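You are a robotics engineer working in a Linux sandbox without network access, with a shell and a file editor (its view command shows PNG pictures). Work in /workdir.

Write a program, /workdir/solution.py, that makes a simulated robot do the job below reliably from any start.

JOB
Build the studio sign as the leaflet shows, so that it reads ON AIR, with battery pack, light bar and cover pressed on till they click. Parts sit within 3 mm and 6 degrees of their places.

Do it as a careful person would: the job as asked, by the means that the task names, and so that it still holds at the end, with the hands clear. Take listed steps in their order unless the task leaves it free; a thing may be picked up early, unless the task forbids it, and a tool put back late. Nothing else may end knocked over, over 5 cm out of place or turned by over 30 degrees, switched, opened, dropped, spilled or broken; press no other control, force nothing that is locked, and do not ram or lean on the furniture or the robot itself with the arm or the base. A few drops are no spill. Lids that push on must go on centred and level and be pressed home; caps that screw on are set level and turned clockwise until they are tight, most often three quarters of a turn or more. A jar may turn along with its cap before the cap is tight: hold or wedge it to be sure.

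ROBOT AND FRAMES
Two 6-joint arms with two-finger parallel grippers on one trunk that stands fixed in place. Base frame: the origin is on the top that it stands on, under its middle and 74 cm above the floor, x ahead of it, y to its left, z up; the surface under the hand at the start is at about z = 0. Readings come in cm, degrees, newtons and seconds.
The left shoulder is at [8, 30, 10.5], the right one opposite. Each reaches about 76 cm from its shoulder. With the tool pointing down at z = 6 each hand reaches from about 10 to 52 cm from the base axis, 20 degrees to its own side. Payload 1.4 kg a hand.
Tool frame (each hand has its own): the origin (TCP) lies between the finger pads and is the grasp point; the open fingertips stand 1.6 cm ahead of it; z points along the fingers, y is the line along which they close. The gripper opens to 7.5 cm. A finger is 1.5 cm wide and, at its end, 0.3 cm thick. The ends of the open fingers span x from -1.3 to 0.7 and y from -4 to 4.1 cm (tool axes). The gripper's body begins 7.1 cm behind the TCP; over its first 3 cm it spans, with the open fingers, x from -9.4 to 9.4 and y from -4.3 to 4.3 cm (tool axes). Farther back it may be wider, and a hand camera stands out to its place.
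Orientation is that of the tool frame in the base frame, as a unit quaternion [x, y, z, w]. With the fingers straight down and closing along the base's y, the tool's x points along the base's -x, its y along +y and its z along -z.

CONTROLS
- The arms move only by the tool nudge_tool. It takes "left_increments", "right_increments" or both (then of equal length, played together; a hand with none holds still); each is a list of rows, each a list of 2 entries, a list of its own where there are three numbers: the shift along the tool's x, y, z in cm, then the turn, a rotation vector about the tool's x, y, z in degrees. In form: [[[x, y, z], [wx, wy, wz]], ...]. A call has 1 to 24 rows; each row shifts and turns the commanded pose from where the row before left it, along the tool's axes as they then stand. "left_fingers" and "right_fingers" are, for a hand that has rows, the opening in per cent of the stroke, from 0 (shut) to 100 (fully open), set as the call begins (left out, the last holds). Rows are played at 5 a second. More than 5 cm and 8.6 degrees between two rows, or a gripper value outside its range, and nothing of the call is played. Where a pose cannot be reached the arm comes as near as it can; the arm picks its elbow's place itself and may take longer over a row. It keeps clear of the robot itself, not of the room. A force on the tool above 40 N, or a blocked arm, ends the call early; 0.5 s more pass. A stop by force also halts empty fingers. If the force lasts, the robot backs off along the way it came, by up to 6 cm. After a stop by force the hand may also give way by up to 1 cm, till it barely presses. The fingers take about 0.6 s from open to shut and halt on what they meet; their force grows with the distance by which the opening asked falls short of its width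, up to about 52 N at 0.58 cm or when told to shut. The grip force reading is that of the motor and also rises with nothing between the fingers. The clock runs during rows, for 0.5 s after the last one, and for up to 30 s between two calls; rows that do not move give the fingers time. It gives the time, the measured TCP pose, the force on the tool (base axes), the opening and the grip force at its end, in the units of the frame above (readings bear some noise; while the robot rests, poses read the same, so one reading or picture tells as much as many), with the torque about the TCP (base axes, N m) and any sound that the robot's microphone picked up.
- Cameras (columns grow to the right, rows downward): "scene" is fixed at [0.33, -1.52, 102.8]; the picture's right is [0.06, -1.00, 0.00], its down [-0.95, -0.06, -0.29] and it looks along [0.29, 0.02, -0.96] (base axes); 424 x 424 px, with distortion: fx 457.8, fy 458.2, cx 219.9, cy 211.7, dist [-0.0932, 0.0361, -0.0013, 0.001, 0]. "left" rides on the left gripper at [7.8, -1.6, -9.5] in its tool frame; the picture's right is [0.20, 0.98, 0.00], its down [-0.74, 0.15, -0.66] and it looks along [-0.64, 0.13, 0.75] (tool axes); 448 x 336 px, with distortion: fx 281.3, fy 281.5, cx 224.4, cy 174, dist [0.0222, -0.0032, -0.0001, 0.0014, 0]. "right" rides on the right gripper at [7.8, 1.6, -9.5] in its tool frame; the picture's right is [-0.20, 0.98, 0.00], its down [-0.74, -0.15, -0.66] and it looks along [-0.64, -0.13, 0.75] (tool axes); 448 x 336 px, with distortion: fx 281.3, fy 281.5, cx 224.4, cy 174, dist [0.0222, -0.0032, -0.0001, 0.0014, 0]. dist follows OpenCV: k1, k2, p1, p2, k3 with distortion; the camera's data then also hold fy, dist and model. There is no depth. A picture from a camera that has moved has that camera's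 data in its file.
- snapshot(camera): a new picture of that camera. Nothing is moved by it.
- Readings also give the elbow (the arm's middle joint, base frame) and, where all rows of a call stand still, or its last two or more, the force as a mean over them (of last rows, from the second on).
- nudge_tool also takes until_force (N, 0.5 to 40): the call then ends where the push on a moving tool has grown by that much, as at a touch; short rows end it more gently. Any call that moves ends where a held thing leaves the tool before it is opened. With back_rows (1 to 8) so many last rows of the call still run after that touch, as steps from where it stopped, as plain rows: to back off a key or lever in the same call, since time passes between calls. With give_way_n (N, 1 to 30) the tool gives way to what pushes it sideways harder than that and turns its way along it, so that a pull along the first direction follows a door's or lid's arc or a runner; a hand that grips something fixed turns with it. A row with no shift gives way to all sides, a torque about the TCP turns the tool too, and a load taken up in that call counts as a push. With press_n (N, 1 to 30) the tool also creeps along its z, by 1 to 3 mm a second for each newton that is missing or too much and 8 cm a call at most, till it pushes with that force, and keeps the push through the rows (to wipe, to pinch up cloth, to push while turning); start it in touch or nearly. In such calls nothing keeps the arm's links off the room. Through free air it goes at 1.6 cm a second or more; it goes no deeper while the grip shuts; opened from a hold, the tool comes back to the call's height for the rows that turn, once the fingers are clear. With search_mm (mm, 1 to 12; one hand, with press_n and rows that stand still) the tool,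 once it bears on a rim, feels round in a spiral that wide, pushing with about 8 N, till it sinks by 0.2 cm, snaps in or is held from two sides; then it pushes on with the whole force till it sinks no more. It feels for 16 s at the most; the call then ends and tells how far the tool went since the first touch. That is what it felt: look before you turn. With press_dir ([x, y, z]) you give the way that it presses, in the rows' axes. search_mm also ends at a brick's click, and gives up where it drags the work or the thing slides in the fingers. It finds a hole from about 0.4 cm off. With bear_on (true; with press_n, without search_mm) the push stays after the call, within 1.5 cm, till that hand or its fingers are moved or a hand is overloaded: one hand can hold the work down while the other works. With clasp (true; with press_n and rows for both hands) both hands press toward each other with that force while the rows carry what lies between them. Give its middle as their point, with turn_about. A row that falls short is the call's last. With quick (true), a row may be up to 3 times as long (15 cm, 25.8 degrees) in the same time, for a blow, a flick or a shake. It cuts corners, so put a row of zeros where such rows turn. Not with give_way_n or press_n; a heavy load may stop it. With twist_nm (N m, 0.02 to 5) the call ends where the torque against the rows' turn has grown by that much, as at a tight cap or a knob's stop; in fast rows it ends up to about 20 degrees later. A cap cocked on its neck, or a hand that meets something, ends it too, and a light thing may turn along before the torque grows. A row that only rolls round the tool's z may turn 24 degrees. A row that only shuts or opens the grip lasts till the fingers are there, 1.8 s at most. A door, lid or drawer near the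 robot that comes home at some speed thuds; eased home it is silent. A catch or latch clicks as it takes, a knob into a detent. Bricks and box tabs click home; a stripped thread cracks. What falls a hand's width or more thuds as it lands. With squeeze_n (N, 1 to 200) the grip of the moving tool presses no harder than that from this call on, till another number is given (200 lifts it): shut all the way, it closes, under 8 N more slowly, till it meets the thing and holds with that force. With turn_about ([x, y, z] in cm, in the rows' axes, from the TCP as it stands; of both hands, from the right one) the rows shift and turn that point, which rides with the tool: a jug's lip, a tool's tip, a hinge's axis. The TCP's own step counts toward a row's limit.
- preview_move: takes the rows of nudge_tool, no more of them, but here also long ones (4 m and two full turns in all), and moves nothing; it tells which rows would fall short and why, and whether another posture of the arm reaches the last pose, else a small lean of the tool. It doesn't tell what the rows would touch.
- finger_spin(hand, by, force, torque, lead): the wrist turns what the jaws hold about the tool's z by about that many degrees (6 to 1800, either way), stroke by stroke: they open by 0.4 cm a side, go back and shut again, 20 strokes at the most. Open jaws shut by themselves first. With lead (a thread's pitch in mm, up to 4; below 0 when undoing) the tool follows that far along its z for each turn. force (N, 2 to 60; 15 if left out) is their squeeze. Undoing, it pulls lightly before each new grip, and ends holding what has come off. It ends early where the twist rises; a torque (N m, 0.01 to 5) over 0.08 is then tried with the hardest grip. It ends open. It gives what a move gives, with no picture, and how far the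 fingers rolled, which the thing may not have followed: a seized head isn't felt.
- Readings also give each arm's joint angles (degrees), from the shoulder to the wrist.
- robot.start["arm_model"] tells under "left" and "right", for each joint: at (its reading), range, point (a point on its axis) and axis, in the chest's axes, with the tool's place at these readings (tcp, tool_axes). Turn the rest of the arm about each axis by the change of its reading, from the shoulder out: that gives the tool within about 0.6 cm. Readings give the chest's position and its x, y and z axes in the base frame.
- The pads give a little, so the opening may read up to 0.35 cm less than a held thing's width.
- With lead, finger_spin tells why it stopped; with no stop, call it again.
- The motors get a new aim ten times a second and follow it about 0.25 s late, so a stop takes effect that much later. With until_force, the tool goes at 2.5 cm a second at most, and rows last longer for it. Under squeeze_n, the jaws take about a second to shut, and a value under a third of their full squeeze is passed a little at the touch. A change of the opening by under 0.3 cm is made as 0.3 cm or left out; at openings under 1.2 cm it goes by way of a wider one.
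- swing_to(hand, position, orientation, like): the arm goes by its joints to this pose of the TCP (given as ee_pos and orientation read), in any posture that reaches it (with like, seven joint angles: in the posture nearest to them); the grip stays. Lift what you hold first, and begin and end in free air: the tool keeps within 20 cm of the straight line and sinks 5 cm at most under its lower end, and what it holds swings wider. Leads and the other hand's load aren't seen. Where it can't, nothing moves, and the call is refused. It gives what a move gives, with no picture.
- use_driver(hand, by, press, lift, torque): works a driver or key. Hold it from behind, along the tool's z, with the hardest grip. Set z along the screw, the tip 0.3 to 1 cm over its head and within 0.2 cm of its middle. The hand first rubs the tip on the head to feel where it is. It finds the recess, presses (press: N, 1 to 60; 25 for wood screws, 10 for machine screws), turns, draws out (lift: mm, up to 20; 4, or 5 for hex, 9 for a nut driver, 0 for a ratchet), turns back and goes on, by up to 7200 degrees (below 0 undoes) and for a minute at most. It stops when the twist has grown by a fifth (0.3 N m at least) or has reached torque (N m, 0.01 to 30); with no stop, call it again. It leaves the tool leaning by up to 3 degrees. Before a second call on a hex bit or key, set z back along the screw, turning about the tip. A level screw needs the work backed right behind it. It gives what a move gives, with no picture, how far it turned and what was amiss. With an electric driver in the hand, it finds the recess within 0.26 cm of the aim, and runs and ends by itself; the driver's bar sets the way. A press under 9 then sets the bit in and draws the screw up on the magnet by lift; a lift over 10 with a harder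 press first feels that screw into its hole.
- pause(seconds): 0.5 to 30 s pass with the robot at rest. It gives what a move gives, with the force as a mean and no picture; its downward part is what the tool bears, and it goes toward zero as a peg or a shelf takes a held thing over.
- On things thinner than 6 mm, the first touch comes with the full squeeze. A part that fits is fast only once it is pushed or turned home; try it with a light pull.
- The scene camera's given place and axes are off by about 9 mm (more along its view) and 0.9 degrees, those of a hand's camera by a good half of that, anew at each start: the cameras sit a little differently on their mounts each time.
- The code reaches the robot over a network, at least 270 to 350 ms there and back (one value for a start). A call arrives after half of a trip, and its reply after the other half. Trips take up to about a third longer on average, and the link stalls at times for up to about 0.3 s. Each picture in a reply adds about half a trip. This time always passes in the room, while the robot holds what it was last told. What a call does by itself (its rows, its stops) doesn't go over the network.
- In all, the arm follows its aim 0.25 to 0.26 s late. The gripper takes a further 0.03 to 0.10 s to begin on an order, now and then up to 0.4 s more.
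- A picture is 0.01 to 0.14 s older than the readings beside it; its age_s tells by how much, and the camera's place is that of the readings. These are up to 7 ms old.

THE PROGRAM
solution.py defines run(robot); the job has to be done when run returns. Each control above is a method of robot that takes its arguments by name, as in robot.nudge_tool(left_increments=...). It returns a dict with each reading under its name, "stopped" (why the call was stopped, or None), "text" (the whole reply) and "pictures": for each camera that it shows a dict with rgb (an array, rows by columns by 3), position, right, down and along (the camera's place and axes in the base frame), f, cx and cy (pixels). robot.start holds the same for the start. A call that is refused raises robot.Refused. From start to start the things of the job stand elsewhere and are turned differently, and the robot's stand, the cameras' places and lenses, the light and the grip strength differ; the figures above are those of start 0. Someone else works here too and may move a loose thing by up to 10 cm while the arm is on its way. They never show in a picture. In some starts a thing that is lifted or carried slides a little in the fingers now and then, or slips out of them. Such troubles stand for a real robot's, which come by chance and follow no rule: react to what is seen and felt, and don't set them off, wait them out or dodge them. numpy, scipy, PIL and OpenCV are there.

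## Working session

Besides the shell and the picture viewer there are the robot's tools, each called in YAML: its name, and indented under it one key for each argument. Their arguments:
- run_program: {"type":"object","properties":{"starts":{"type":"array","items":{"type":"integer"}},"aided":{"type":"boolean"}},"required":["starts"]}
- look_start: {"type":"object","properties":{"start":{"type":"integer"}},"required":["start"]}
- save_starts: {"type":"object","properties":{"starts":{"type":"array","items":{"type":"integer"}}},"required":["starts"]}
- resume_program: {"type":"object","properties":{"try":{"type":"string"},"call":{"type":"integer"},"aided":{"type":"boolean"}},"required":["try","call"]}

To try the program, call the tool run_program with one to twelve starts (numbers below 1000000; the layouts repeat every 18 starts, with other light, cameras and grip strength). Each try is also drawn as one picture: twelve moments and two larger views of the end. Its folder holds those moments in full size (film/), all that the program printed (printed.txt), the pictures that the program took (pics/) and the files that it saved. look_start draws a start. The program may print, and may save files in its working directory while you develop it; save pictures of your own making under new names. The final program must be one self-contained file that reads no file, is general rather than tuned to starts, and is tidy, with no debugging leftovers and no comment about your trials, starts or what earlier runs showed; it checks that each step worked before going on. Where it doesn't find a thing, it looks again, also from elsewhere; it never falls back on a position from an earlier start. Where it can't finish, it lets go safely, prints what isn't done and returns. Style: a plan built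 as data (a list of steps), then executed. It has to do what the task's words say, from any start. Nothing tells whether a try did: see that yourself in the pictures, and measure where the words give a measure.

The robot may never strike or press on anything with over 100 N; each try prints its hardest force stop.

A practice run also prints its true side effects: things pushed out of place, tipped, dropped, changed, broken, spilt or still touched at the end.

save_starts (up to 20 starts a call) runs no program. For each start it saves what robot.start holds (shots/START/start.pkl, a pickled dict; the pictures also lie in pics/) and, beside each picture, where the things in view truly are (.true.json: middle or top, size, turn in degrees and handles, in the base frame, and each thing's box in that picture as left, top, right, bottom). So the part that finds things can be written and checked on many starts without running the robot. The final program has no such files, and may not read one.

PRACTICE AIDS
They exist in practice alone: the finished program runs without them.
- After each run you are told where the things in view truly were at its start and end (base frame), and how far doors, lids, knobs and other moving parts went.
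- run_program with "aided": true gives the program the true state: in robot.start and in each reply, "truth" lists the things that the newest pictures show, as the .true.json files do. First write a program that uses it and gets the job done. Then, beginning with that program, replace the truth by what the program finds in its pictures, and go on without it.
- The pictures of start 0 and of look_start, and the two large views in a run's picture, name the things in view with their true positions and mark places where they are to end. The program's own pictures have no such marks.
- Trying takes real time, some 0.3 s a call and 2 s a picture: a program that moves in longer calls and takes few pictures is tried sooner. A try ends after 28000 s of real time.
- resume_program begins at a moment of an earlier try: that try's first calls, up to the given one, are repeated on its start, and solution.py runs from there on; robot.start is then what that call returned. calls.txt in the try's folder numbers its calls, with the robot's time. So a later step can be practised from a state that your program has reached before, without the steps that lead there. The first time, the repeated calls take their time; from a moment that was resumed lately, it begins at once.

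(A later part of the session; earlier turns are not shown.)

```bash
cd /workdir; cat src/j_plan.py
```

```text
# ---------------------------------------------------------------- choosing hands and grasps

LIFT, RELEASE_GAP = 3.0, 1.0
APPROACH_GAP = 2.4
PICK_STYLES = ((APPROACH_GAP, 0, 0), (1.3, 0, 1.5), (1.3, 6, 5), (1.3, -6, 5), (1.2, 12, 10), (1.2, -12, 10),
               (1.6, 20, 17), (1.6, -20, 17))
ATTITUDES = [np.eye(3)] + [rot(axis, angle) for axis in (X, Y) for angle in (-90, 90)]
MEETING_TURNS = Rotation.random(1500, random_state=1).as_matrix()
MEETING_PLACES = lattice((24, 31), (-9, 0, 9), (21, 28))


def stand_off(part, grasp):
    """How far the hand goes back from a grasp until its fingertips are well clear of the part."""
    return apply(inv(grasp.T), part.shape.corners)[:, 2].min().clip(-4.5, 0) * -1 + 3.6


class Option:
    """One way of doing a move, with its cost."""

    def __init__(self, cost, arm, grasp, **details):
        self.cost, self.arm, self.grasp, self.lean = cost, arm, grasp, np.eye(4)
        self.__dict__.update(details)


def cheapest(options):
    return min(options, key=lambda option: option.cost, default=None)


class Planner:
    """Works out which hand takes a part, how, and whether it must be set down or handed over on its way."""

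    def __init__(self, world):
        self.world = world
        self.rooted = None

    def strain(self, arm, tools):
        """A cost for each run of tool poses (..., k, 4, 4); infinite where one is out of reach."""
        q = arm.joints(tools)
        spare = np.fmin(leeway(q), 1 + (q[..., 2] - JOINT_LOW[2]) / 2).min(-1)
        return np.where(spare > 2, 12 / np.maximum(spare, 2), np.inf)

    def tightness(self, arm, tools, opening, obstacles):
        """A cost for poses that lead away from a part, the first of them at the part; infinite where one collides."""
        centres, radii, _ = self.world.balls(arm, arm.joints(tools), opening)
        radii = radii + 0.4 * (radii > 1.5)
        obstacles = obstacles + self.rooted[self.world.other(arm).side]
        room = np.minimum(clearance(centres, radii, obstacles, 2), self.world.own_clearance(arm, centres, radii))
        return math.inf if room.min() < 0.1 or room[-1] < 0.4 else 1.2 / (room[1:].min() + 0.15)

    def ways_in(self, part, grasp, place, lean=np.eye(4)):
        back = stand_off(part, grasp)
        return np.array([place @ grasp.T @ lean @ shift(0, 0, -d) for d in (0, 1, (1 + back) / 2, back)])

    def pick(self, arm, part, grasp, place, obstacles, styles):
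        """The grasp as an option, with a narrower opening or a sideways lean if the room calls for it."""
        if (place @ grasp.T)[2, 2] > -0.3:
            return None
        best = None
        for extra, angle, penalty in styles:
            if best and grasp.cost + penalty > best.cost:
                break
            opening = min(STROKE, grasp.width + extra)
            lean = turn_at(rot(X, angle), FINGERTIP) @ shift(0, 0, -opening / 2 * math.sin(math.radians(abs(angle))))
            tools = self.ways_in(part, grasp, place, lean)
            cost = grasp.cost + penalty + self.strain(arm, np.vstack([tools, [shift(0, 0, LIFT) @ tools[0]]]))
            if np.isfinite(cost):
                cost += self.tightness(arm, tools, opening, obstacles)
            if cost < (best.cost if best else math.inf):
                best = Option(cost, arm, grasp, opening=opening, lean=lean)
        return best

    def put(self, arm, part, grasp, place, rise, obstacles):
        """The cost of lowering the part onto a place from rise above it, letting go and drawing back."""
        down = np.array([arm.tool_for(shift(0, 0, h) @ place, part, inv(grasp.T)) for h in (0, 1, rise / 2, rise)])
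        away = self.ways_in(part, grasp, place)
        cost = grasp.cost + self.strain(arm, np.vstack([down, away])) + gap(down[-1], away[0])[1] / 2
        if np.isfinite(cost):
            cost += max(0, arm.drag(down[-1]) - 8) / 2
        for tools, opening in ((away, grasp.width + RELEASE_GAP), (down, grasp.width)):
            if np.isfinite(cost):
                cost += self.tightness(arm, tools, opening, obstacles) / 2
        return cost

    def survey(self):
        self.rooted = {side: self.world.rooted(arm) for side, arm in self.world.arms.items()}

    def picks(self, part, place, grasps, styles=PICK_STYLES):
        self.survey()
        obstacles = self.world.obstacles([part])
        found = [self.pick(arm, part, grasp, place, obstacles, styles) for arm in self.world.arms.values() for grasp in grasps]
        return [option for option in found if option]

    def seatings(self, part, holds=None):
        obstacles = self.world.obstacles([part])
        holds = holds or [(arm, grasp) for arm in self.world.arms.values() for grasp in part.grasps]
        found = [cheapest(Option(self.put(arm, part, grasp, seat, part.depth + 2, obstacles) + 1.5 * grasp.cost
                                 + 10 * (part.tall and grasp.T[2, 2] > -0.6), arm, grasp, seat=seat) for seat in part.seats)
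                 for arm, grasp in holds if grasp.T[2, 2] < -0.3]
        return [option for option in found if np.isfinite(option.cost)]

    def spots(self, part, attitude):
        """Free places on the board or the table for the part, turned about the vertical from an attitude."""
        resting = pose(attitude) @ shift(-part.middle)
        resting[2, 3] -= apply(resting, part.shape.corners)[:, 2].min()
        reach = np.linalg.norm(apply(resting, part.shape.corners)[:, :2], axis=1).max()
        points = lattice(np.arange(-24, 12, 2.5), np.arange(-32, 33, 2.5))
        beyond = (np.abs(points) - BOARD_HALF).max(1)
        points = np.column_stack([points, np.where(beyond < 0, BOARD_TOP, 0)])[np.abs(beyond) > min(reach, 3.5) + 0.7]
        turns = np.array([pose(rot(Z, turn)) for turn in range(0, 360, 20)])
        places = np.array([shift(point) @ turns for point in points]).reshape(-1, 4, 4)
        feeler = np.unique(np.round(apply(resting, part.balls[:, :3]) * (1, 1, 0) / 1.5) * 1.5, axis=0) + (0, 0, 2.4)
        centres = feeler @ places[:, :3, :3].transpose(0, 2, 1) + places[:, None, :3, 3]
        obstacles = [b for b in self.world.obstacles([part]) if b is not BOARD]
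        return places[clearance(centres, np.full(len(feeler), 2.3), obstacles) > 0] @ resting

    def relay(self, part, firsts, lasts, attitude=np.eye(3)):
        """The best of the first holds for setting the part down so that one of the last holds can take it up."""
        places, obstacles = self.spots(part, attitude), self.world.obstacles([part])
        firsts, lasts = [sorted((o for o in options if attitude[2] @ o.grasp.T[:3, 2] < -0.3), key=lambda o: o.cost)[:14]
                         for options in (firsts, lasts)]
        if not (len(places) and firsts and lasts):
            return None
        tables = [np.array([o.cost + self.strain(o.arm, (places @ o.grasp.T @ shift(0, 0, -2))[:, None]) for o in options])
                  for options in (firsts, lasts)]
        hope = tables[0].min(0) + tables[1].min(0) + self.world.disfavour(places[:, :3, 0]) / 2
        best = None
        for k in np.argsort(hope)[:60]:
            if not hope[k] < (best.cost - 1.5 if best else math.inf):
                break
            first = cheapest(Option(firsts[i].cost + self.put(firsts[i].arm, part, firsts[i].grasp, places[k], LIFT, obstacles),
                                    firsts[i].arm, firsts[i].grasp) for i in np.argsort(tables[0][:, k])[:3])
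            onward = [(lasts[i].cost, self.pick(lasts[i].arm, part, lasts[i].grasp, places[k], obstacles, PICK_STYLES[:1]))
                      for i in np.argsort(tables[1][:, k])[:3]]
            cost = first.cost + min([c + option.cost for c, option in onward if option], default=math.inf)
            if cost < (best.cost if best else math.inf):
                best = Option(cost, first.arm, first.grasp, move="set down", place=places[k])
        return best

    def hand_gap(self, part, giver, taker):
        """The least gap between two hands on one part, while the one comes and the other leaves."""
        def hand(option, extra, back):
            return carried(option.grasp.T @ shift(0, 0, -back), gripper_balls(option.arm.mount, option.grasp.width + extra))

        holding, taking = hand(giver, 0, 0), hand(taker, 0, 0)
        return min([ball_gap(holding, hand(taker, APPROACH_GAP, back)) for back in (0, 2.5)]
                   + [ball_gap(taking, hand(giver, RELEASE_GAP, back)) for back in (0, 2.5)])

    def meeting(self, part, giver, taker, places, hope, obstacles):
        """The first of the places where both arms are clear of each other and of the room."""
        for k in np.argsort(hope)[:25]:
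            if np.isinf(hope[k]):
                break
            tools = [self.ways_in(part, o.grasp, places[k])[[0, -1]] for o in (giver, taker)]
            if np.isinf(self.strain(giver.arm, tools[0]) + self.strain(taker.arm, tools[1])):
                continue
            postures = [o.arm.joints(T) for o, T in zip((giver, taker), tools)]
            links = [link_boxes(self.world.calibration.forward(o.arm.side, q[0])[1]) for o, q in zip((giver, taker), postures)]
            if all(self.world.room(o.arm, q, o.grasp.width + 2, obstacles + other + grown(other[-1:], self.world.berth() - 1)).min() > 2.5
                   for o, q, other in zip((giver, taker), postures, links[::-1])):
                return k
        return None

    def hand_over(self, part, givers, takers):
        """The best pair of holds, and a place in the air where the part can go from the one to the other.

        The cameras should look down there, away from the leaflet and the wall, which are as white as the letters.
        """
        places = np.tile(np.eye(4), (len(MEETING_PLACES), len(MEETING_TURNS), 1, 1))
        places[..., :3, :3] = MEETING_TURNS
        places[..., :3, 3] = MEETING_PLACES[:, None] - MEETING_TURNS @ part.middle
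        places = (self.world.calibration.base() @ places).reshape(-1, 4, 4)
        obstacles, tables, best = self.world.obstacles([part]), {}, None

        def table(option):
            if option not in tables:
                tools = places @ option.grasp.T
                sight = tools[:, :3, :3] @ unit(FINGERTIP + Z - option.arm.mount[:3, 3])
                tables[option] = (self.strain(option.arm, tools[:, None]) + (1 + tools[:, 2, 2]) ** 2
                                  + 4 * np.maximum(0, sight @ unit(X + Z) + 0.35))
            return tables[option]

        pairs = sorted(((a.cost + b.cost, a, b) for a in givers for b in takers if a.arm is not b.arm), key=lambda p: p[0])
        for cost, giver, taker in pairs[:1500]:
            if best and cost + 3 > best.cost:
                break
            between = self.hand_gap(part, giver, taker)
            if between > 0.5:
                hope = table(giver) + table(taker) + self.world.disfavour(places[:, :3, 0])
                cost += 2 / between
                if cost + hope.min() < (best.cost if best else math.inf):
                    k = self.meeting(part, giver, taker, places, hope, obstacles)
                    if k is not None and cost + hope[k] < (best.cost if best else math.inf):
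                        best = Option(cost + hope[k], giver.arm, giver.grasp, move="hand over", place=places[k], taker=taker)
        return best

    def onward_holds(self, part, seatings):
        """All holds from which one more transfer should lead to a hold for seating."""
        found = []
        for arm in self.world.arms.values():
            takers = sorted((s for s in seatings if s.arm is not arm), key=lambda s: s.cost)[:6]
            for grasp in part.grasps:
                option = Option(grasp.cost + 4, arm, grasp)
                hand = carried(grasp.T, gripper_balls(arm.mount, grasp.width + RELEASE_GAP))
                if (grasp.T[2, 2] < -0.6 and (hand[:, 2] - hand[:, 3]).min() > 0.2
                        or any(self.hand_gap(part, option, taker) > 0.6 for taker in takers)):
                    found.append(option)
        return found

    def next_move(self, part, holds):
        """Of the holds that the part may be in, the best, with what to do next: seat, set down or hand over."""
        self.survey()
        seatings = self.seatings(part)
        options = [Option(hold.cost + s.cost, s.arm, s.grasp, move="seat", seat=s.seat) for hold in holds
                   for s in ([s for s in seatings if (s.arm, s.grasp) == (hold.arm, hold.grasp)]
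                             if hold.grasp in part.grasps else self.seatings(part, [(hold.arm, hold.grasp)]))]

        def consider(search, effort, lasts, *more):
            if holds and lasts and (cheapest(holds).cost + cheapest(lasts).cost + effort + 2
                                    < min([option.cost for option in options], default=math.inf)):
                option = search(part, holds, lasts, *more)
                if option:
                    option.cost += effort
                    options.append(option)

        consider(self.relay, 4, seatings * (not part.tall))
        consider(self.hand_over, 3, seatings)
        if not options:
            onward = self.onward_holds(part, seatings)
            consider(self.relay, 4, onward * (not part.tall), max(ATTITUDES, key=lambda R: R[2] @ part.pose[2, :3]))
            consider(self.hand_over, 3, onward)
        if not options:
            raise Trouble(f"no way to take the {part.name} to its place")
        return cheapest(options)
```

```bash
cd /workdir; cat src/k_find.py
```

```text
# ---------------------------------------------------------------- finding the parts

LEVEL = np.diag([0.35, 0.35, 0.08, 0.6, 0.6, 6]) ** 2
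PROPPED = np.diag([0.5, 0.5, 0.5, 4, 4, 4]) ** 2
IN_SLOT = np.diag([0.06, 0.06, 0.4, 1.5, 1.5, 1]) ** 2
VIEW_ERROR = np.diag([0.12, 0.12, 0.12, 0.5, 0.5, 0.5]) ** 2
PATCH_MERIT, CLEAR_LEAD, CLEAR_EDGES, SIDES_TO_TRY = 0.09, 2.5, 0.45, 4
OVERVIEWS = lattice((-22, -4, 12), (-30, -10, 10, 28, 44), [1])


def ground(points):
    """The height of the table, the board or the plinth under points."""
    on_plinth = (np.abs(points[..., :2] - (PLINTH_X, 0)) < PLINTH_HALF).all(-1)
    return np.where(on_plinth, PLINTH_TOP, BOARD_TOP * (np.abs(points[..., :2]) < BOARD_HALF).all(-1))


def unsunk(part, T):
    """The pose, raised if it has the part sunk into the table or the board."""
    points = apply(T, part.shape.points)
    floor = BOARD_TOP * (np.abs(points[:, :2]) + 0.5 < BOARD_HALF).all(1)
    return shift(0, 0, max(0, (floor - points[:, 2]).max() - 0.1)) @ T


def fallen(part, T):
    """The pose, lowered till the part touches the ground."""
    points = apply(T, part.shape.points)
    return shift(0, 0, min(0, (ground(points) - points[:, 2]).max())) @ T


def askew(part, angle):
    """The pose, from its seat, of a short part with one end on the floor of its slot and the other on the rim."""
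    end = np.sign(angle) * part.shape.high[0]
    return shift(part.depth / math.tan(math.radians(angle)) - end, 0, 0) @ pose(rot(Y, angle)) @ shift(-end, 0, 0)


def skin(view, part, T, spot):
    """The nearest point of the part's body in each small patch of the picture round a spot, and its paint.

    The metal bar mirrors what is round it, so only its upper face counts.
    """
    points, paint, eye = apply(T, part.body), part.paint, view.T[:3, 3]
    if part.lamps is not None:
        above = part.body + part.grain * T[2, :3]
        upper = ((above < part.shape.low) | (above > part.shape.high)).any(1)
        points, paint = points[upper], paint[upper]
    order = np.linalg.norm(points - eye, axis=1).argsort()
    patches = np.floor(view.project(points[order]) * np.linalg.norm(spot - eye) / (1.5 * part.grain * view.f))
    nearest = order[np.unique(patches @ (1, 1e5), return_index=True)[1]]
    return points[nearest], paint[nearest]


def painted(view, points, paint):
    """How much the picture looks like the paint at each of the points."""
    return view.lookup(view.likeness, view.project(points), paint)


def lamps_right(view, part, T, others):
    """The pose, turned upside down if that is how the lamps show."""
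    return max((T, T @ part.upside_down), key=lambda place: glow(view, part, place, others))


class Guess:
    """A pose that a part may be in, near a spot, and how well it suits the last view that it was held against."""

    def __init__(self, part, T, spot=None):
        self.part, self.T = part, T
        self.spot = apply(T, part.middle) if spot is None else spot
        self.doubt, self.merit, self.edges, self.colour, self.hits, self.shown = PROPPED, 0, 0, 0, 0, 0

    def fitted(self, view, others, doubt, thorough=False):
        """A new guess, moved onto the edges in the view as far as the doubt allows."""
        part, pivot, T = self.part, apply(self.T, self.part.middle), lamps_right(view, self.part, self.T, others)
        if view.arm:
            doubt = doubt + view.arm.calibration.uncertainty(view.arm.side, view.arm.q, pivot)

        def sampler(motion):
            return edge_samples([view], part.shape, T, others, motion)

        if thorough:
            motion = match_edges(sampler, pivot, doubt)[0]
        else:
            reaches = [r for r in (8, 6, 4, 4) if r < 0.5 * view.f / np.linalg.norm(pivot - view.T[:3, 3])]
            motion = fit_motion(sampler(np.eye(4)), pivot, doubt, reaches + [3, 3])[0]
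        motion, H, _, fit = fit_motion(sampler(motion), pivot, doubt, (2, 2), motion)
        step, prior = untwist(motion, pivot), np.linalg.inv(doubt)
        guess = Guess(part, motion @ T, self.spot).rated(view, others)
        guess.doubt = np.linalg.inv(prior + H / 8) + VIEW_ERROR
        guess.edges = fit.sum() / max(len(fit), 20)
        guess.merit += 0.5 * part.grain * (fit - 0.4).sum() - 0.08 * step @ prior @ step
        return guess

    def rated(self, view, others):
        """Rates the guess by the colours alone."""
        part = self.part
        points, paint = skin(view, part, self.T, self.spot)
        shown = unhidden(view, points, others)
        colours, self.shown = painted(view, points, paint) * shown, shown.mean()
        lit = glow(view, part, self.T, others)
        self.colour = 1 if lit > 0.8 else colours.sum() / max(np.count_nonzero(colours), 15)
        self.merit, self.hits = PATCH_MERIT * colours.sum() + 2 * lit, (colours > 0.5).sum()
        return self

    def faces(self, view):
        """How squarely the view shows the side that tells how the part is turned."""
        return abs(self.T[:3, :3] @ self.part.face @ unit(apply(self.T, self.part.middle) - view.T[:3, 3]))

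    def sound(self):
        """A face in the shade takes on the table's colour, so very good edges make up for that."""
        return (self.edges > 0.35 and self.colour > 0.25 and self.edges + self.colour / 3 > 0.66
                or self.edges > 0.66 and self.colour > -0.3 and self.hits > 40 and not self.part.long)


def rough_guesses(view, part, spot, reach, each):
    """For each way of resting, so many different poses near a spot whose paint suits the picture best."""
    steps = 1.5 * part.grain * np.arange(-(reach // (1.5 * part.grain)), reach // (1.5 * part.grain) + 1)
    places = lattice(spot[0] + steps, spot[1] + steps, [0])
    places[:, 2] = ground(places)
    middle, found = places[len(places) // 2], []
    for rest in part.rests:
        guesses = []
        for turn in range(0, 180 if len(part.symmetries) > 1 and abs(rest[2, 2]) > 0.9 else 360, 4 if part.long else 10):
            T = pose(rot(Z, turn)) @ rest
            points, paint = skin(view, part, shift(middle) @ T, spot)
            scores = painted(view, points - middle + places[:, None], paint).sum(1)
            guesses.append(Guess(part, shift(places[scores.argmax()]) @ T, spot))
            guesses[-1].merit = PATCH_MERIT * scores.max()
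        found += best_of(guesses, each)
    return found


def best_of(guesses, count):
    """The best guesses that are not alike."""
    kept = []
    for guess in sorted(guesses, key=lambda guess: -guess.merit):
        if len(kept) < count and all(guess.part is not other.part or guess.part.apart(guess.T, other.T) > 1.2 for other in kept):
            kept.append(guess)
    return kept


class Finder:
    """Finds loose parts by their colour and tells them apart by their shape."""

    def __init__(self, world, eyes):
        self.world, self.eyes = world, eyes
        self.blues = {"scene": [], "left": [], "right": []}

    def study(self, view, sought):
        """Rates every pixel for each paint, from -1 to 1, but no higher than 0 where something else is known to be."""
        on_board = cover(view, [corners(BOARD)[1::2] * (0.97, 0.99, 1)], 0) & ~cover(view, [corners(PLINTH)], 3)
        tint = tints(view.rgb)
        samples = tint[on_board & view.free]
        if len(samples) > (2000 if view.arm else 1000):
            self.blues[view.camera].append(np.median(samples[samples[:, 0] < np.percentile(samples[:, 0], 15) + 0.2], 0))
        if not any(self.blues.values()):
            raise Trouble("too little of the work board shows")
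        board = np.median(self.blues[view.camera] or sum(self.blues.values(), []), 0)
        warm, green, light = np.moveaxis(tint - board, -1, 0)
        grey = np.minimum.reduce([ramp(warm, 0.18, 0.36), ramp(warm - 0.25 * on_board, 0.8, 0.66), ramp(abs(green), 0.16, 0.08)])
        likeness = np.stack([np.minimum(grey, ramp(light, -0.8, -0.4)), ramp(green, 0.15, 0.35),
                             np.maximum(np.minimum(grey, ramp(light, 0.2, -0.2)), ramp(light, -0.5, -0.9)),
                             ramp(green, -0.2, -0.45)], -1)
        feet = [(self.world.calibration.base() @ T, half) for T, half in FEET]
        known = cover(view, [corners(b) for b in self.world.surroundings + feet]
                      + [[(*xy, PLINTH_TOP) for xy in slot] for slot in SLOTS], 1)
        known |= cover(view, [corners(b) for b in HOLDERS], 1) & (light < 0.5)
        for colour in PAINTS:
            alike = [apply(part.pose, part.shape.corners) for part in self.world.standing(sought) if colour in part.paint]
            likeness[(known | cover(view, alike, 1)) & (likeness[..., colour] > 0), colour] = 0
        view.likeness, view.bright = (likeness * view.free[..., None]).astype(np.float32), light > 0.3
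        return view

    def find_leaflet(self, view):
        """Finds the leaflet on its easel behind the board; if it does not show, its whole row is kept out of."""
        self.world.surroundings = list(NEIGHBOURS)
        self.study(view, [])
        across = np.arange(-LEAFLET_HALF - 3, LEAFLET_HALF + 3.1, 0.25)
        strip = apply(LEAFLET, lattice([0], across, (0.6, 1.2, 1.8, 2.4)))
        weights = np.repeat(np.where(np.abs(across) < LEAFLET_HALF, 1, -1), 4)
        places = np.arange(-8, 8.1, 0.25)
        scores = painted(view, strip + places[:, None, None] * Y, WHITE) @ weights / len(weights)
        likely = places[(scores > scores.max() - 0.06) | (scores.max() < 0.4)]
        self.world.surroundings.append(box((-0.3, likely.min() - LEAFLET_HALF, 0), (15, likely.max() + LEAFLET_HALF, 30), LEAFLET))

    def patches(self, view, parts):
        """The middles of the patches of the parts' colour that nothing known accounts for, the largest first."""
        part, size = parts[0], 4 if view.arm else 2
        mask = (self.study(view, parts).likeness[..., part.colour] > 0) & (view.bright | (part.colour != WHITE))
        labels, count = ndimage.label(ndimage.binary_opening(mask, np.ones((size, size))), np.ones((3, 3)))
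        height = np.mean([apply(rest, part.middle)[2] for rest in part.rests]) + BOARD_TOP
        found = []
        for label in range(1, count + 1):
            points = view.at_height(np.argwhere(labels == label)[:, ::-1], height)
            spot, length = points.mean(0), np.linalg.norm(np.ptp(points, axis=0))
            area = len(points) * (np.linalg.norm(spot - view.T[:3, 3]) / view.f) ** 2
            if (area > 4 and length > 7 if part.long else area > 0.8 and length < 16) and self.world.on_bench(spot):
                found.append((area, spot))
        return [spot for _, spot in sorted(found, key=lambda patch: -patch[0])]

    def identify(self, view, sought, hint):
        """The best guesses for what a close view shows where the hint is."""
        others, parts = self.eyes.occluders(sought), self.kin(hint.part)
        rough = [guess for part in parts for guess in rough_guesses(view, part, hint.spot, 2.5, 4)]
        seats = [Guess(part, part.seats[0] @ turn, hint.spot) for part in parts for turn in (np.eye(4), HALF_TURN)
                 if np.linalg.norm(apply(part.seats[0], part.middle) - hint.spot) < 4]
        leaning = [Guess(seat.part, seat.T @ askew(seat.part, angle), hint.spot)
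                   for seat in seats if not seat.part.long for angle in (-29, -21, 21, 29)]
        level = best_of([guess.fitted(view, others, LEVEL) for guess in rough + [hint]]
                        + [guess.fitted(view, others, IN_SLOT) for guess in seats]
                        + [guess.fitted(view, others, PROPPED) for guess in leaning], 8)
        propped = [guess.fitted(view, others, PROPPED, rank < 3) for rank, guess in enumerate([hint] + level)]
        for guess in propped:
            guess.merit -= 1
        return best_of(level + propped, 2)

    def close_view(self, hint, parts, sights=()):
        """A view of the telling side of what the hint suggests, along another line than the sights; None if out of reach."""
        part, T = hint.part, hint.T

        def dislike(sight):
            return (12 * (np.abs(sight @ T[:3, :3] @ part.face) - 0.77) ** 2 + 4 * (sight @ T[:3, 0]) ** 2
                    + sum(4 * np.exp(-((sight - old) ** 2).sum(1) / 0.25) for old in sights))

        arm = self.eyes.go_to_see(self.world.free_arms(), apply(T, part.shape.corners), 26 if part.long else 16, dislike, parts)
        return arm and self.study(self.eyes.look(arm), parts)

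    def inspect(self, part, T, parts):
        """Looks at what seems to be the part, or another of the parts, from more sides if need be, and notes what it is."""
        hint, sights, best, credit = Guess(part, T), [], None, 0
        for _ in range(SIDES_TO_TRY):
            view = self.close_view(hint, parts, sights)
            if view is None:
                break
            sights.append(unit(hint.spot - view.T[:3, 3]))
            first, *rest = self.identify(view, parts, hint)
            print('   inspect', view.arm.side, '%.2f' % view.fit, hint.spot, *[describe(g) for g in (first, *rest)], 'f%.2f' % first.faces(view))  #DBG
            clear = min(1, first.edges / CLEAR_EDGES, (first.merit - max([guess.merit for guess in rest], default=0)) / CLEAR_LEAD)
            if first.faces(view) < 0.45 or view.sees(apply(first.T, first.part.shape.corners)).sum() < 7:
                clear /= 4
            if first.sound() and first.shown > 0.4 and clear > credit:
                best, credit = first, clear
            if credit == 1 or first.colour < 0:
                break
            if first.colour > 0.3:
                hint = Guess(first.part, first.T)
        if best and (best.part.doubt is None or credit >= best.part.credit):
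            for other in self.kin(part):
                if other.pose is not None and np.linalg.norm(apply(other.pose, other.middle) - apply(best.T, best.part.middle)) < 1.2:
                    other.lose(other.pose)
            best.part.pose, best.part.doubt, best.part.credit = unsunk(best.part, best.T), best.doubt, credit
            print('  found', best.part.name, 'credit %.2f' % credit, off_truth(best.part, best.T))  #DBG

    def sight(self, part, view):
        """Corrects the pose of a known part by a close view."""
        others = self.eyes.occluders([part])
        guess = Guess(part, part.pose).fitted(self.study(view, [part]), others, part.doubt + LEVEL / 2, True)
        print('   sight', '%.2f' % view.fit, describe(guess), untwist(guess.T @ inv(part.pose), guess.spot), off_truth(part, guess.T))  #DBG
        discoloured = guess.colour < 0.2 and guess.faces(view) > 0.3 and not guess.sound()
        if guess.edges < 0.4 or discoloured or gap(guess.T, part.pose)[1] > 25:
            part.doubt = None
            raise Trouble(f"the {part.name} is not as it was")
        part.pose, part.doubt = counted([view], part, guess.T, part.pose, others), guess.doubt
        return part.pose

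    def confirm(self, part):
        """Looks whether a part that has been let go stands in its slot, the right way round."""
        seat, others = part.seats[0], self.eyes.occluders([part])
        part.doubt = None
        view = self.close_view(Guess(part, seat), [part])
        if view:
            guess, *rest = best_of([Guess(part, seat @ turn).fitted(view, others, IN_SLOT, True) for turn in (np.eye(4), HALF_TURN)], 2)
            print('  confirm', view.arm.side, '%.2f' % view.fit, *[describe(g) for g in (guess, *rest)], untwist(guess.T @ inv(seat), seat[:3, 3]), 'apart %.2f' % part.apart(guess.T, seat), off_truth(part, seat))  #DBG
            if guess.sound() or guess.edges > 0.5 and guess.colour > 0:
                part.pose, part.doubt = guess.T, guess.doubt
        if not part.is_home():
            part.doubt = None
            self.locate(part)

    def review(self):
        """Looks from above whether the loose parts are still where they were, and finds again those that are not."""
        loose = [part for part in self.world.standing() if not part.seated]
        view = self.study(self.eyes.scene(), loose)
        for part in loose:
            guess = Guess(part, part.pose).rated(view, self.eyes.occluders([part]))
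            if guess.shown > 0.4 and guess.colour < -0.6 and (guess.faces(view) > 0.3 or not part.tall):
                print('  gone', describe(guess), off_truth(part, part.pose))  #DBG
                part.doubt = None
        for part in loose:
            self.locate(part)

    def outlooks(self, near):
        """Views to search, with ever more effort: from above as things are, with the arms aside, then from the hands."""
        yield self.eyes.scene()
        self.world.park()
        yield self.eyes.scene()
        for place in sorted(OVERVIEWS, key=lambda place: np.linalg.norm(place - near)):
            arm = self.eyes.go_to_see(self.world.free_arms(), place + lattice((-6, 6), (-9, 9), [0]), 32,
                                      lambda sight: 6 * (1 + sight[:, 2]))
            if arm:
                yield self.eyes.look(arm)
                yield self.eyes.scene()

    def kin(self, part):
        """The loose parts that look like this one from afar."""
        return [other for other in self.world.parts.values()
                if (other.colour, other.long) == (part.colour, part.long) and not (other.seated or self.world.holder(other))]

    def missing(self, part):
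        return [other for other in self.kin(part) if not other.is_known()]

    def search(self, view, part, tried):
        """Inspects all in a view that looks like the part; no spot is tried more than twice."""
        done = []
        while self.missing(part):
            parts = self.missing(part)
            spots = [spot for spot in self.patches(view, parts)
                     if sum(np.linalg.norm((spot - old)[:2]) < 1.5 for old in tried + done) < 2]
            if not spots:
                return
            done.append(spots[0])
            tried.append(spots[0])
            rough = [guess for some in parts for guess in rough_guesses(view, some, spots[0], 5 if part.long else 2, 1)]
            hint = best_of(rough, 1)[0]
            if hint.merit > 1.5:
                self.inspect(hint.part, hint.T, parts)

    def locate(self, part):
        """Makes sure that the part's pose is known from a close look. Letters that turn up on the way are noted too.

        A doubtful find is taken only when some more searching has brought nothing better.
        """
        if part.doubt is None and part.pose is not None:
            self.inspect(part, part.pose, [part])
        if part.is_known():
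            return
        if part.doubt is None:
            part.lose(part.last_pose if part.pose is None else part.pose)
        tried = []
        for count, view in enumerate(self.outlooks(np.zeros(3) if part.last_pose is None else part.last_pose[:3, 3])):
            self.search(view, part, tried)
            if count == 1 and part.doubt is None and part.last_pose is not None:
                self.inspect(part, fallen(part, part.last_pose), self.missing(part))
            if part.is_known() or part.doubt is not None and count > 6 * self.world.failures:
                break
        if part.doubt is None:
            raise Trouble(f"the {part.name} is nowhere to be seen")
        part.credit = 1
```

```bash
cd /workdir; cat src/i_eyes.py src/h_world.py
```

```text
# ---------------------------------------------------------------- looking

def corners(obstacle):
    T, half = obstacle
    return apply(T, lattice(*[(-h, h) for h in half]))


def ramp(values, no, yes):
    return np.clip(2 * (values - no) / (yes - no) - 1, -1, 1)


def tints(rgb):
    """Warmth, greenness and lightness, on a log scale."""
    r, g, b = np.moveaxis(np.log(rgb + 4), -1, 0)
    return np.stack([r - b, g - (r + b) / 2, (r + g + b) / 3], -1)


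def find_board(view):
    """The pose, in the frame of the view, of the board: in any light the coolest large thing. None if it is not seen.

    Much of it may be hidden, so other colours count for little against it.
    """
    xs, ys = np.arange(-5, 80, 0.5), np.arange(-85, 85, 0.5)
    pixels = view.project(lattice(xs, ys, [BOARD_TOP])).reshape(len(xs), len(ys), 2)
    (warm, green, _), shown = np.moveaxis(view.lookup(tints(view.rgb), pixels), -1, 0), view.lookup(view.free, pixels)
    blue = np.minimum(ramp(warm - np.percentile(warm[shown], 6), 0.36, 0.16), ramp(green, -0.2, -0.1))
    top_view = (np.maximum(blue, -0.25) * shown).astype(np.float32)
    best = (1000, None)
    for turn in range(-20, 21, 2):
        local = lattice(np.arange(-22, 22.1, 0.5), np.arange(-42, 42.1, 0.5), [0]) @ rot(Z, turn)
        beyond = (np.abs(local[:, :2]) - BOARD_HALF).max(1)
        plinth = (np.abs(local[:, :2] - (PLINTH_X, 0)) < PLINTH_HALF).all(1)
        template = np.where(plinth, -1, np.where(beyond < 0, 1, -1.0 * (beyond < 3))).reshape(89, 169)
        match = cv2.matchTemplate(top_view, template.astype(np.float32), cv2.TM_CCORR)
        i, j = np.unravel_index(match.argmax(), match.shape)
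        if match[i, j] > best[0]:
            best = (match[i, j], pose(rot(Z, turn), (xs[i] + 22, ys[j] + 42, 0)))
    return best[1]


def unhidden(view, points, others):
    """Which of the points the view shows, with the others (shape, pose) in the way."""
    return view.sees(points) & ~np.any([shape.hides(T, points, view.T[:3, 3]) for shape, T in others], 0)


def ripple(view, part, T, others):
    """How much yellower than half a lamp's pitch to either side the points of the lamp face are, and which of them show.

    There are eight rows of points to a pitch. The first and the last lie where the next lamp would, beyond the ends.
    """
    face = apply(T, part.lamps)
    pixels, shown = view.project(face), unhidden(view, face.reshape(-1, 3), others).reshape(face.shape[:2])
    yellow, pitch = tints(view.lookup(view.rgb, pixels)) @ (0.75, 0.5, 0), np.linalg.norm(pixels[8:] - pixels[:-8], axis=2)
    shown = shown[:-8] & shown[4:-4] & shown[8:] & (pitch > 5) & (T[:3, 2] @ unit(view.T[:3, 3] - T[:3, 3]) > 0.4)
    return (yellow[4:-4] - np.maximum(yellow[:-8], yellow[8:])) * shown / np.clip(pitch / 14, 0.3, 1), shown


def glow(view, part, T, others):
    """Whether the face that should carry the part's lamps shows them (1), does not (-1) or cannot be seen (0)."""
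    if part.lamps is None:
        return 0
    rises, shown = [rows[8:-8] for rows in ripple(view, part, T, others)]
    wave = np.abs(np.exp(0.25j * np.pi * np.arange(len(rises))) @ rises) / np.maximum(shown.sum(0), 16)
    return ramp(wave.max(), 0.025, 0.07) * (shown.sum(0).max() >= 16)


def counted(views, part, T, expected, others):
    """A fitted pose, set right along the light bar, which looks much the same wherever it is slid to.

    Without its lamps in sight it stays where it was expected. With them it goes to the nearest lamp,
    or to the next if one more shows beyond an end.
    """
    if part.lamps is None:
        return T
    slid = (apply(inv(expected) @ T, part.middle) - part.middle)[0]
    if max(glow(view, part, T, others) for view in views) < 0.5:
        return T @ shift(-slid, 0, 0)
    T = T @ shift(-LAMP_PITCH * round(slid / LAMP_PITCH), 0, 0)
    first, last = np.max([ripple(view, part, T, others)[0][[0, -1], 3:-3].max(1) for view in views], 0)
    print('  ends %.2f %.2f slid %.2f' % (first, last, slid))  #DBG
    return T @ shift(LAMP_PITCH * (int(last > 0.28) - int(first > 0.28)), 0, 0)


def tool_orientations():
    return np.array([rot(Z, turn) @ rot(Y, pitch) @ rot(X, roll) @ DOWN
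                     for turn in range(0, 360, 15) for pitch in range(-42, 43, 12) for roll in range(-40, 41, 20)])


ORIENTATIONS = tool_orientations()
SURPRISE = np.diag([0.2, 0.2, 0.2, 0.25, 0.25, 0.25]) ** 2


class Eyes:
    """Takes pictures, ties them to the site and finds places to look from."""

    def __init__(self, robot, world):
        self.robot, self.world = robot, world
        self.scene_pose = None

    def picture(self, camera):
        return View(self.robot.snapshot(camera=camera)["pictures"][camera], camera)

    def occluders(self, skip=()):
        return [(SITE, np.eye(4))] + [(part.shape, part.pose) for part in self.world.standing(skip)] + [
            (arm.part.shape, arm.pose() @ arm.hold) for arm in self.world.arms.values()
            if arm.part is not None and arm.part not in skip]

    def hide_arms(self, view, grow=2, subject=None):
        """Masks the arms in a view; given the points of a subject, only those links that stand before it."""
        view.free, view.ridge_maps = view.frame, {}
        for arm in self.world.arms.values():
            if arm is not view.arm:
                boxes = arm.boxes()
                hulls = [apply(arm.pose(), hull) for hull in finger_hulls(arm.opening)] + [
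                    corners(b) for b in boxes[:4] + boxes[7:] if subject is None or screened([b], subject, view.T[:3, 3]).any()]
                view.free = view.free & ~cover(view, hulls, grow)
        return view

    def hidden_by(self, arm, q):
        """The share of the table before the robot that an arm would hide from the scene camera."""
        table = lattice(np.arange(14, 56, 3), np.arange(-45, 46, 3), [1])
        return screened(arm.boxes(q), table, np.array(self.robot.start["pictures"]["scene"]["position"])).mean()

    def match_site(self, view, pivot, covariance):
        others = self.occluders()[1:]
        return match_edges(lambda motion: edge_samples([view], SITE, np.eye(4), [(shape, motion @ T) for shape, T in others],
                                                       motion), pivot, covariance)

    def find_site(self):
        """Finds the board in the scene picture, and from it where the robot stands."""
        view = self.hide_arms(self.picture("scene"), 4)
        board = find_board(view)
        if board is None:
            raise Trouble("the work board is not to be seen")
        given = view.T
        view.T = inv(board) @ given
        eye = view.T[:3, 3]
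        along_sight = np.append(eye * math.radians(0.7) * np.linalg.norm(eye[:2]) / eye[2], (0, 0, 0))
        spread = np.diag([1, 1, 0.7, 0.7, 0.7, 1.5]) ** 2 + np.outer(along_sight, along_sight)
        motion, _, fit = self.match_site(view, np.zeros(3), spread)
        view.T = inv(motion) @ view.T
        if fit.mean() < 0.3:
            raise Trouble("the work board is not clearly seen")
        self.scene_pose = view.T
        turn = rot(Z, rotvec(given[:3, :3] @ view.T[:3, :3].T)[2])
        self.world.calibration.stand = inv(pose(turn, (given[:3, 3] - turn @ view.T[:3, 3]) * (1, 1, 0)))
        return view

    def scene(self):
        view = self.picture("scene")
        view.T = self.scene_pose
        return self.hide_arms(view)

    def calibrate_mount(self, arm):
        shots = []
        for opening in (4.5, 2.0, STROKE):
            arm.fingers(opening)
            shots.append((self.picture(arm.side), arm.opening))
        arm.mount, fit = fit_mount(arm.side, shots)
        return fit

    def look(self, arm):
        """A picture of the arm's camera, placed by the edges of the site, which also calibrates the arm."""
        view = self.picture(arm.side)
        arm.note(inverse(arm.side, view.T @ inv(nominal_mount(arm.side))))
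        view.arm = arm
        view.T = arm.pose() @ arm.mount
        view.frame = view.frame & ~gripper_mask(view, arm.mount, arm.opening)
        self.register(self.hide_arms(view))
        return view

    def register(self, view):
        """Learns from the site's edges in a view where its arm really is. A poor match calls for a wider search."""
        arm, calibration = view.arm, self.world.calibration
        pivot, doubt = arm.pose()[:3, 3], calibration.uncertainty(arm.side, arm.q, arm.pose()[:3, 3])
        spread = doubt + SURPRISE
        motion, samples, fit = self.match_site(view, pivot, spread)
        view.fit = 0
        if len(fit) > 250 and fit.mean() < 0.6:
            wider = self.match_site(view, pivot, spread + 25 * SURPRISE)
            if wider[2].mean() > max(0.62, fit.mean() + 0.1):
                motion, samples, fit = wider
                spread = spread + 25 * SURPRISE
                calibration.forget(arm.side)
        if len(fit) < 20 or fit.mean() < (0.45 if np.trace(doubt[:3, :3]) < 1 else 0.62):
            return
        _, points, tangents = samples[0]
        axis = np.abs(tangents).argmax(1)
        sound = np.array([fit[axis == k].sum() > 3 + 0.33 * (axis == k).sum() for k in range(3)])[axis]
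        if sound.sum() >= max(15, len(sound) / 2):
            _, H, g, _ = fit_motion([(view, points[sound], tangents[sound])], pivot, spread, (2, 2), motion)
            calibration.learn(arm.side, arm.q, pivot, H, -g)
            view.T, view.fit = arm.pose() @ arm.mount, fit.mean()

    def fit_part(self, part, place, views, covariance):
        """The pose near place that best suits the views, and how well it does (0 to 1)."""
        others = self.occluders([part])
        views = [self.hide_arms(view, subject=apply(place, part.shape.points)) for view in views]
        motion, _, fit = match_edges(lambda motion: edge_samples(views, part.shape, place, others, motion),
                                     apply(place, part.middle), covariance)
        return counted(views, part, motion @ place, place, others), fit.mean()

    def measure_held(self, arm, views, slack):
        """Where the part sits in the hand, and how well that suits the views; slack is how far (cm) it may have slid."""
        tool, hold = arm.pose(), arm.grasp.between_pads(arm.hold)
        lever = apply(hold, arm.part.middle) - (0, 0, 0.5)
        spread = np.diag([slack, 0.04, slack, 0.5, 1 + 8 * slack, 0.5]) ** 2
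        J = np.kron(np.eye(2), tool[:3, :3]) @ np.block([[np.eye(3), np.radians(np.cross(np.eye(3), lever)).T],
                                                         [np.zeros((3, 3)), np.eye(3)]])
        place, fit = self.fit_part(arm.part, tool @ hold, views, J @ spread @ J.T)
        return inv(tool) @ place, fit

    def in_sight(self, eye, points, skip=(), screens=()):
        """The share of the points that nothing known hides from the eye."""
        hidden = screened(list(screens) + self.world.surroundings, points, eye)
        for shape, T in self.occluders(skip):
            hidden |= shape.hides(T, points, eye)
        return 1 - hidden.mean()

    def vantages(self, arms, points, distance, dislike, skip=(), keep_clear=()):
        """Arms and postures that show the points, the best first; dislike rates lines of sight (unit vectors, n by 3)."""
        target, found = np.mean(points, 0), []
        for arm in arms:
            obstacles = self.world.obstacles() + self.world.rooted(self.world.other(arm)) + grown(keep_clear, self.world.berth())
            costs, postures = [], []
            for scale, column, row in lattice((0.75, 1, 1.25, 1.6, 2.1), (-0.2, 0, 0.2), (-0.18, -0.38)):
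                sight = ORIENTATIONS @ arm.mount[:3, :3] @ unit((column, row, 1))
                T = np.tile(np.eye(4), (len(sight), 1, 1))
                T[:, :3, :3] = ORIENTATIONS
                T[:, :3, 3] = target - scale * distance * sight - ORIENTATIONS @ arm.mount[:3, 3]
                q = arm.joints(T)
                usable = (leeway(q) > 3) & (T[:, 2, 3] > ABOVE_LOOSE_THINGS + 1.6)
                local = ((points - T[:, None, :3, 3]) @ ORIENTATIONS - arm.mount[:3, 3]) @ arm.mount[:3, :3]
                u, v = local[..., 0] / local[..., 2], local[..., 1] / local[..., 2]
                framed = (np.abs(u) < 0.72) & (v > -0.56) & ((v < -0.06) | (np.abs(u) < 0.15) & (v < 0.3))
                cost = (dislike(sight) + 2.5 * abs(math.log(scale)) + 2 * abs(column) + 4 * (1 - framed.mean(1))
                        + np.linalg.norm((q - arm.q) * JOINT_LEVER, axis=1) / 80 + self.world.disfavour(sight) / 2
                        + np.maximum(0, q[:, 0] - 50) * np.maximum(0, -q[:, 1]) / 250)
                costs.append(cost[usable])
                postures.append(q[usable])
            costs, postures = np.concatenate(costs), np.vstack(postures)
            mine = []
            for batch in np.array_split(np.argsort(costs), 1 + len(costs) // 200):
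                if not len(batch) or len(mine) >= 12 and costs[batch[0]] > sorted(c for c, _, _ in mine)[4] or len(mine) > 80:
                    break
                centres, radii, T = self.world.balls(arm, postures[batch], STROKE)
                room = self.world.room(arm, postures[batch], STROKE, obstacles)
                for k in np.flatnonzero(((centres[..., 2] - radii).min(1) > ABOVE_LOOSE_THINGS)
                                        & (room > self.world.margin(arm, postures[batch[0]]) + 0.3)):
                    q = postures[batch[k]]
                    if all(np.abs(q - other).max() > 10 for _, _, other in mine):
                        seen = self.in_sight(apply(T[k], arm.mount[:3, 3]), points, skip, keep_clear)
                        mine.append((costs[batch[k]] + 6 * (1 - seen), arm, q))
            found += mine
        return [(arm, q) for _, arm, q in sorted(found, key=lambda option: option[0])]

    def go_to_see(self, arms, points, distance, dislike, skip=(), keep_clear=()):
        """Takes one of the arms, which must be empty, to where it sees the points well; None if none can get there."""
        tried = []
        for arm, q in self.vantages(arms, points, distance, dislike, skip, keep_clear):
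            if len(tried) < 4 and all(other is not arm or np.abs(q - before).max() > 20 for other, before in tried):
                tried.append((arm, q))
                path = self.world.way(arm, q, 0 if keep_clear else 2)
                if path:
                    self.world.go_along(arm, path)
                    if arm.opening < STROKE - 0.4:
                        arm.fingers(STROKE)
                    return arm
        return None


# ---------------------------------------------------------------- the work space and travel through it

BOARD = box((-BOARD_HALF[0], -BOARD_HALF[1], -1), (*BOARD_HALF, BOARD_TOP))
PLINTH = box((PLINTH_X - PLINTH_HALF[0], -PLINTH_HALF[1], 0), (PLINTH_X + PLINTH_HALF[0], PLINTH_HALF[1], PLINTH_TOP))
PANEL_CLIPS, COVER_RESTS = shift(0, -18.3, BOARD_TOP), shift(0, -29.5, 1.4)
HOLDERS = ([box((-0.76, -0.99, 0), (0.76, 0.99, POST_TOP), shift(PANEL_X, s * 11.81, 0)) for s in (-1, 1)]
           + [box((-0.34, -0.34, 0), (0.34, 0.34, PIN_TOP), shift(PANEL_X, s * PIN_Y, 0)) for s in (-1, 1)]
           + [box((-1.21, -2.31, BOARD_TOP), (1.21, 2.31, SOCKET_TOP), shift(x, y, 0)) for x, y in SOCKETS]
           + [box((x - 0.9, -1.3, 0), (x + 0.9, 1.3, 2), PANEL_CLIPS) for x in (-7.5, 7.5)]
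           + [box((x - 0.6, -3.1, -0.8), (x + 0.6, 3.1, 0), COVER_RESTS) for x in (-9, 9)])
LEAFLET, LEAFLET_HALF = pose(rot(Y, 27), (16, 0, 0)), 21
NEIGHBOURS = [box((36, -150, 0), (50, 150, 100)), box((7.3, 37.2, 0), (17.8, 120, 6.5)), box((7.3, 46.5, 0), (18, 120, 8)),
              box((14, 52, 0), (40, 120, 28)), box((17.5, 36.8, 0), (20.2, 120, 3.2)), box((-16, -62, 0), (14, -38, 15))]
FEET = [box((-5.5, -5.5, 0), (5.5, 5.5, 1)), box((-4, -4, 0), (4, 4, 6))] + [
    box((2, y - 10.5, 0), (10, y + 10.5, 1)) for y in (-FOOT_Y, FOOT_Y)]
MAST = box((-2.5, -2.5, 0), (2.5, 2.5, 120))
ABOVE_LOOSE_THINGS = 8.0


class World:
    """The arms, the parts and all that stands in the way, in the frame of the site."""

    def __init__(self, robot, parts):
        self.calibration = Calibration(np.eye(4))
        self.arms = {side: Arm(robot, side, self.calibration) for side in SIDE}
        self.parts = {part.name: part for part in parts}
        self.surroundings = []
        self.failures, self.fancy, self.chance = 0, np.zeros(3), np.random.default_rng(0)

    def think_again(self, failures):
        """After a failure other directions come into favour, so that the same thing is not simply tried again."""
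        self.failures = min(failures, 3)
        self.fancy = self.failures * unit(self.chance.normal(size=3))

    def disfavour(self, directions):
        return np.linalg.norm(self.fancy) - directions @ self.fancy

    def other(self, arm):
        return self.arms["left" if arm.side == "right" else "right"]

    def free_arms(self):
        return [arm for arm in self.arms.values() if arm.part is None]

    def on_bench(self, point):
        """Tells whether a point lies on the stretch of the table between the robot and the wall."""
        return apply(inv(self.calibration.base()), point)[0] > 0 and point[0] < 32 and abs(point[1]) < 58

    def holder(self, part):
        return next((arm for arm in self.arms.values() if arm.part is part), None)

    def standing(self, skip=()):
        """The parts whose places are known and that no hand holds."""
        return [part for part in self.parts.values() if part.pose is not None and not self.holder(part) and part not in skip]

    def obstacles(self, skip=()):
        base = self.calibration.base()
        return ([BOARD, PLINTH] + HOLDERS + self.surroundings + [(base @ T, half) for T, half in FEET + [MAST]]
                + [(part.pose @ T, half) for part in self.standing(skip) for T, half in part.boxes])

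    def rooted(self, arm):
        """What an arm leaves in the way even when it is parked, with the berth that the robot gives it."""
        return grown(arm.boxes(arm.rest)[7:10], 1.2)

    def berth(self):
        """How much farther than from all else a hand must stay from the other arm's wrist, or the robot stops itself."""
        return 2.2 + 0.5 * self.failures

    def balls(self, arm, postures, opening, load=None):
        """Centres and radii of the balls that fill the hand, its load (balls in the tool frame) and the arm."""
        T, chain = self.calibration.forward(arm.side, postures)
        hand = gripper_balls(arm.mount, opening)
        hand = hand if load is None else np.vstack([hand, load])
        links, radii = link_balls(chain)
        centres = hand[:, :3] @ T[:, :3, :3].transpose(0, 2, 1) + T[:, None, :3, 3]
        return np.concatenate([centres, links], 1), np.append(hand[:, 3], radii), T

    def own_clearance(self, arm, centres, radii):
        """The gap between a hand and its own arm's foot and upper arm."""
        hand, upper = centres[:, :-11], centres[:, -11:-8]
        foot = apply(self.calibration.base(), [(FOOT_X, SIDE[arm.side] * FOOT_Y, z) for z in (3, 9)])
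        own = np.concatenate([upper, np.broadcast_to(foot, (len(centres), 2, 3))], 1)
        return (np.linalg.norm(hand[:, :, None] - own[:, None], axis=3) - radii[:-11, None] - 6).min((1, 2))

    def room(self, arm, postures, opening, obstacles, load=None):
        centres, radii, _ = self.balls(arm, postures, opening, load)
        return np.minimum(clearance(centres, radii, obstacles, 6), self.own_clearance(arm, centres, radii))

    def margin(self, arm, q):
        spread = self.calibration.uncertainty(arm.side, q, self.calibration.forward(arm.side, q)[0][:3, 3])
        return 1.3 + 1.3 * math.sqrt(np.linalg.eigvalsh(spread[:3, :3])[-1])

    def load(self, arm):
        if arm.part is None:
            return None
        return carried(arm.hold, arm.part.balls)

    def route(self, arm, goal):
        """A path that keeps its distance and, but for its ends, stays above the loose things; None if there is none."""
        other = self.other(arm)
        rival, load = other.boxes(), self.load(arm)
        if self.room(arm, goal[None], arm.opening, self.obstacles() + rival[7:], load)[0] < -0.3:
            return None
        obstacles = self.obstacles() + rival + grown(rival[-1:], self.berth())
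        if other.part is not None:
            obstacles += [(other.pose() @ other.hold @ T, half) for T, half in other.part.boxes]
        margin = self.margin(arm, goal)

        def measure(postures):
            centres, radii, T = self.balls(arm, postures, arm.opening, load)
            room = np.min([clearance(centres, radii, obstacles, margin + 1.1), self.own_clearance(arm, centres, radii),
                           clearance(centres[:, -1:], radii[-1:] + self.berth(), rival, margin + 1.1, -math.inf)], 0)
            return room, (centres[..., 2] - radii).min(1), T[:, :3, 3]

        ends = np.array([arm.q, goal])
        end_room, end_low, end_place = measure(ends)

        def is_free(postures, extra=0):
            room, low, place = measure(postures)
            away = np.linalg.norm((postures[:, None] - ends) * JOINT_LEVER, axis=2)
            aside = np.linalg.norm((place[:, None] - end_place)[..., :2], axis=2)
            return ((leeway(postures) >= min(2, leeway(ends).min() - 1))
                    & (room >= np.minimum(margin + extra, (end_room - 0.15 + 0.15 * away).min(1)))
                    & (low >= np.minimum(ABOVE_LOOSE_THINGS, (end_low - 1.5 + 0.7 * aside).min(1))))

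        path = find_path(arm.q, goal, is_free)
        return path if path is None or load is None else taut(path, lambda postures: is_free(postures, 1))

    def way(self, arm, goal, make_way=2):
        """A path to a posture, or None. The arms make way for each other if they must, so many times at most."""
        if leeway(goal) < -2:
            return None
        other = self.other(arm)
        may_move = make_way and not other.is_parked()
        centres, radii, _ = self.balls(arm, goal[None], arm.opening, self.load(arm))
        crowded = may_move and clearance(centres, radii, other.boxes(), table=-math.inf)[0] < 4
        path = None if crowded else self.route(arm, goal)
        if path is None and may_move:
            self.travel(other, other.rest, make_way - 1)
            path = self.route(arm, goal)
        return path

    def go_along(self, arm, path):
        if not arm.sweep(path, 3.4 if arm.part is None else 2.6):
            raise Trouble(f"the {arm.side} arm was stopped on its way: {arm.hitch}")

    def travel(self, arm, goal, make_way=2):
        path = self.way(arm, goal, make_way)
        if path is None:
            raise Trouble(f"no free way for the {arm.side} arm")
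        self.go_along(arm, path)

    def park(self):
        for arm in self.arms.values():
            if not arm.is_parked():
                self.travel(arm, arm.rest)
```

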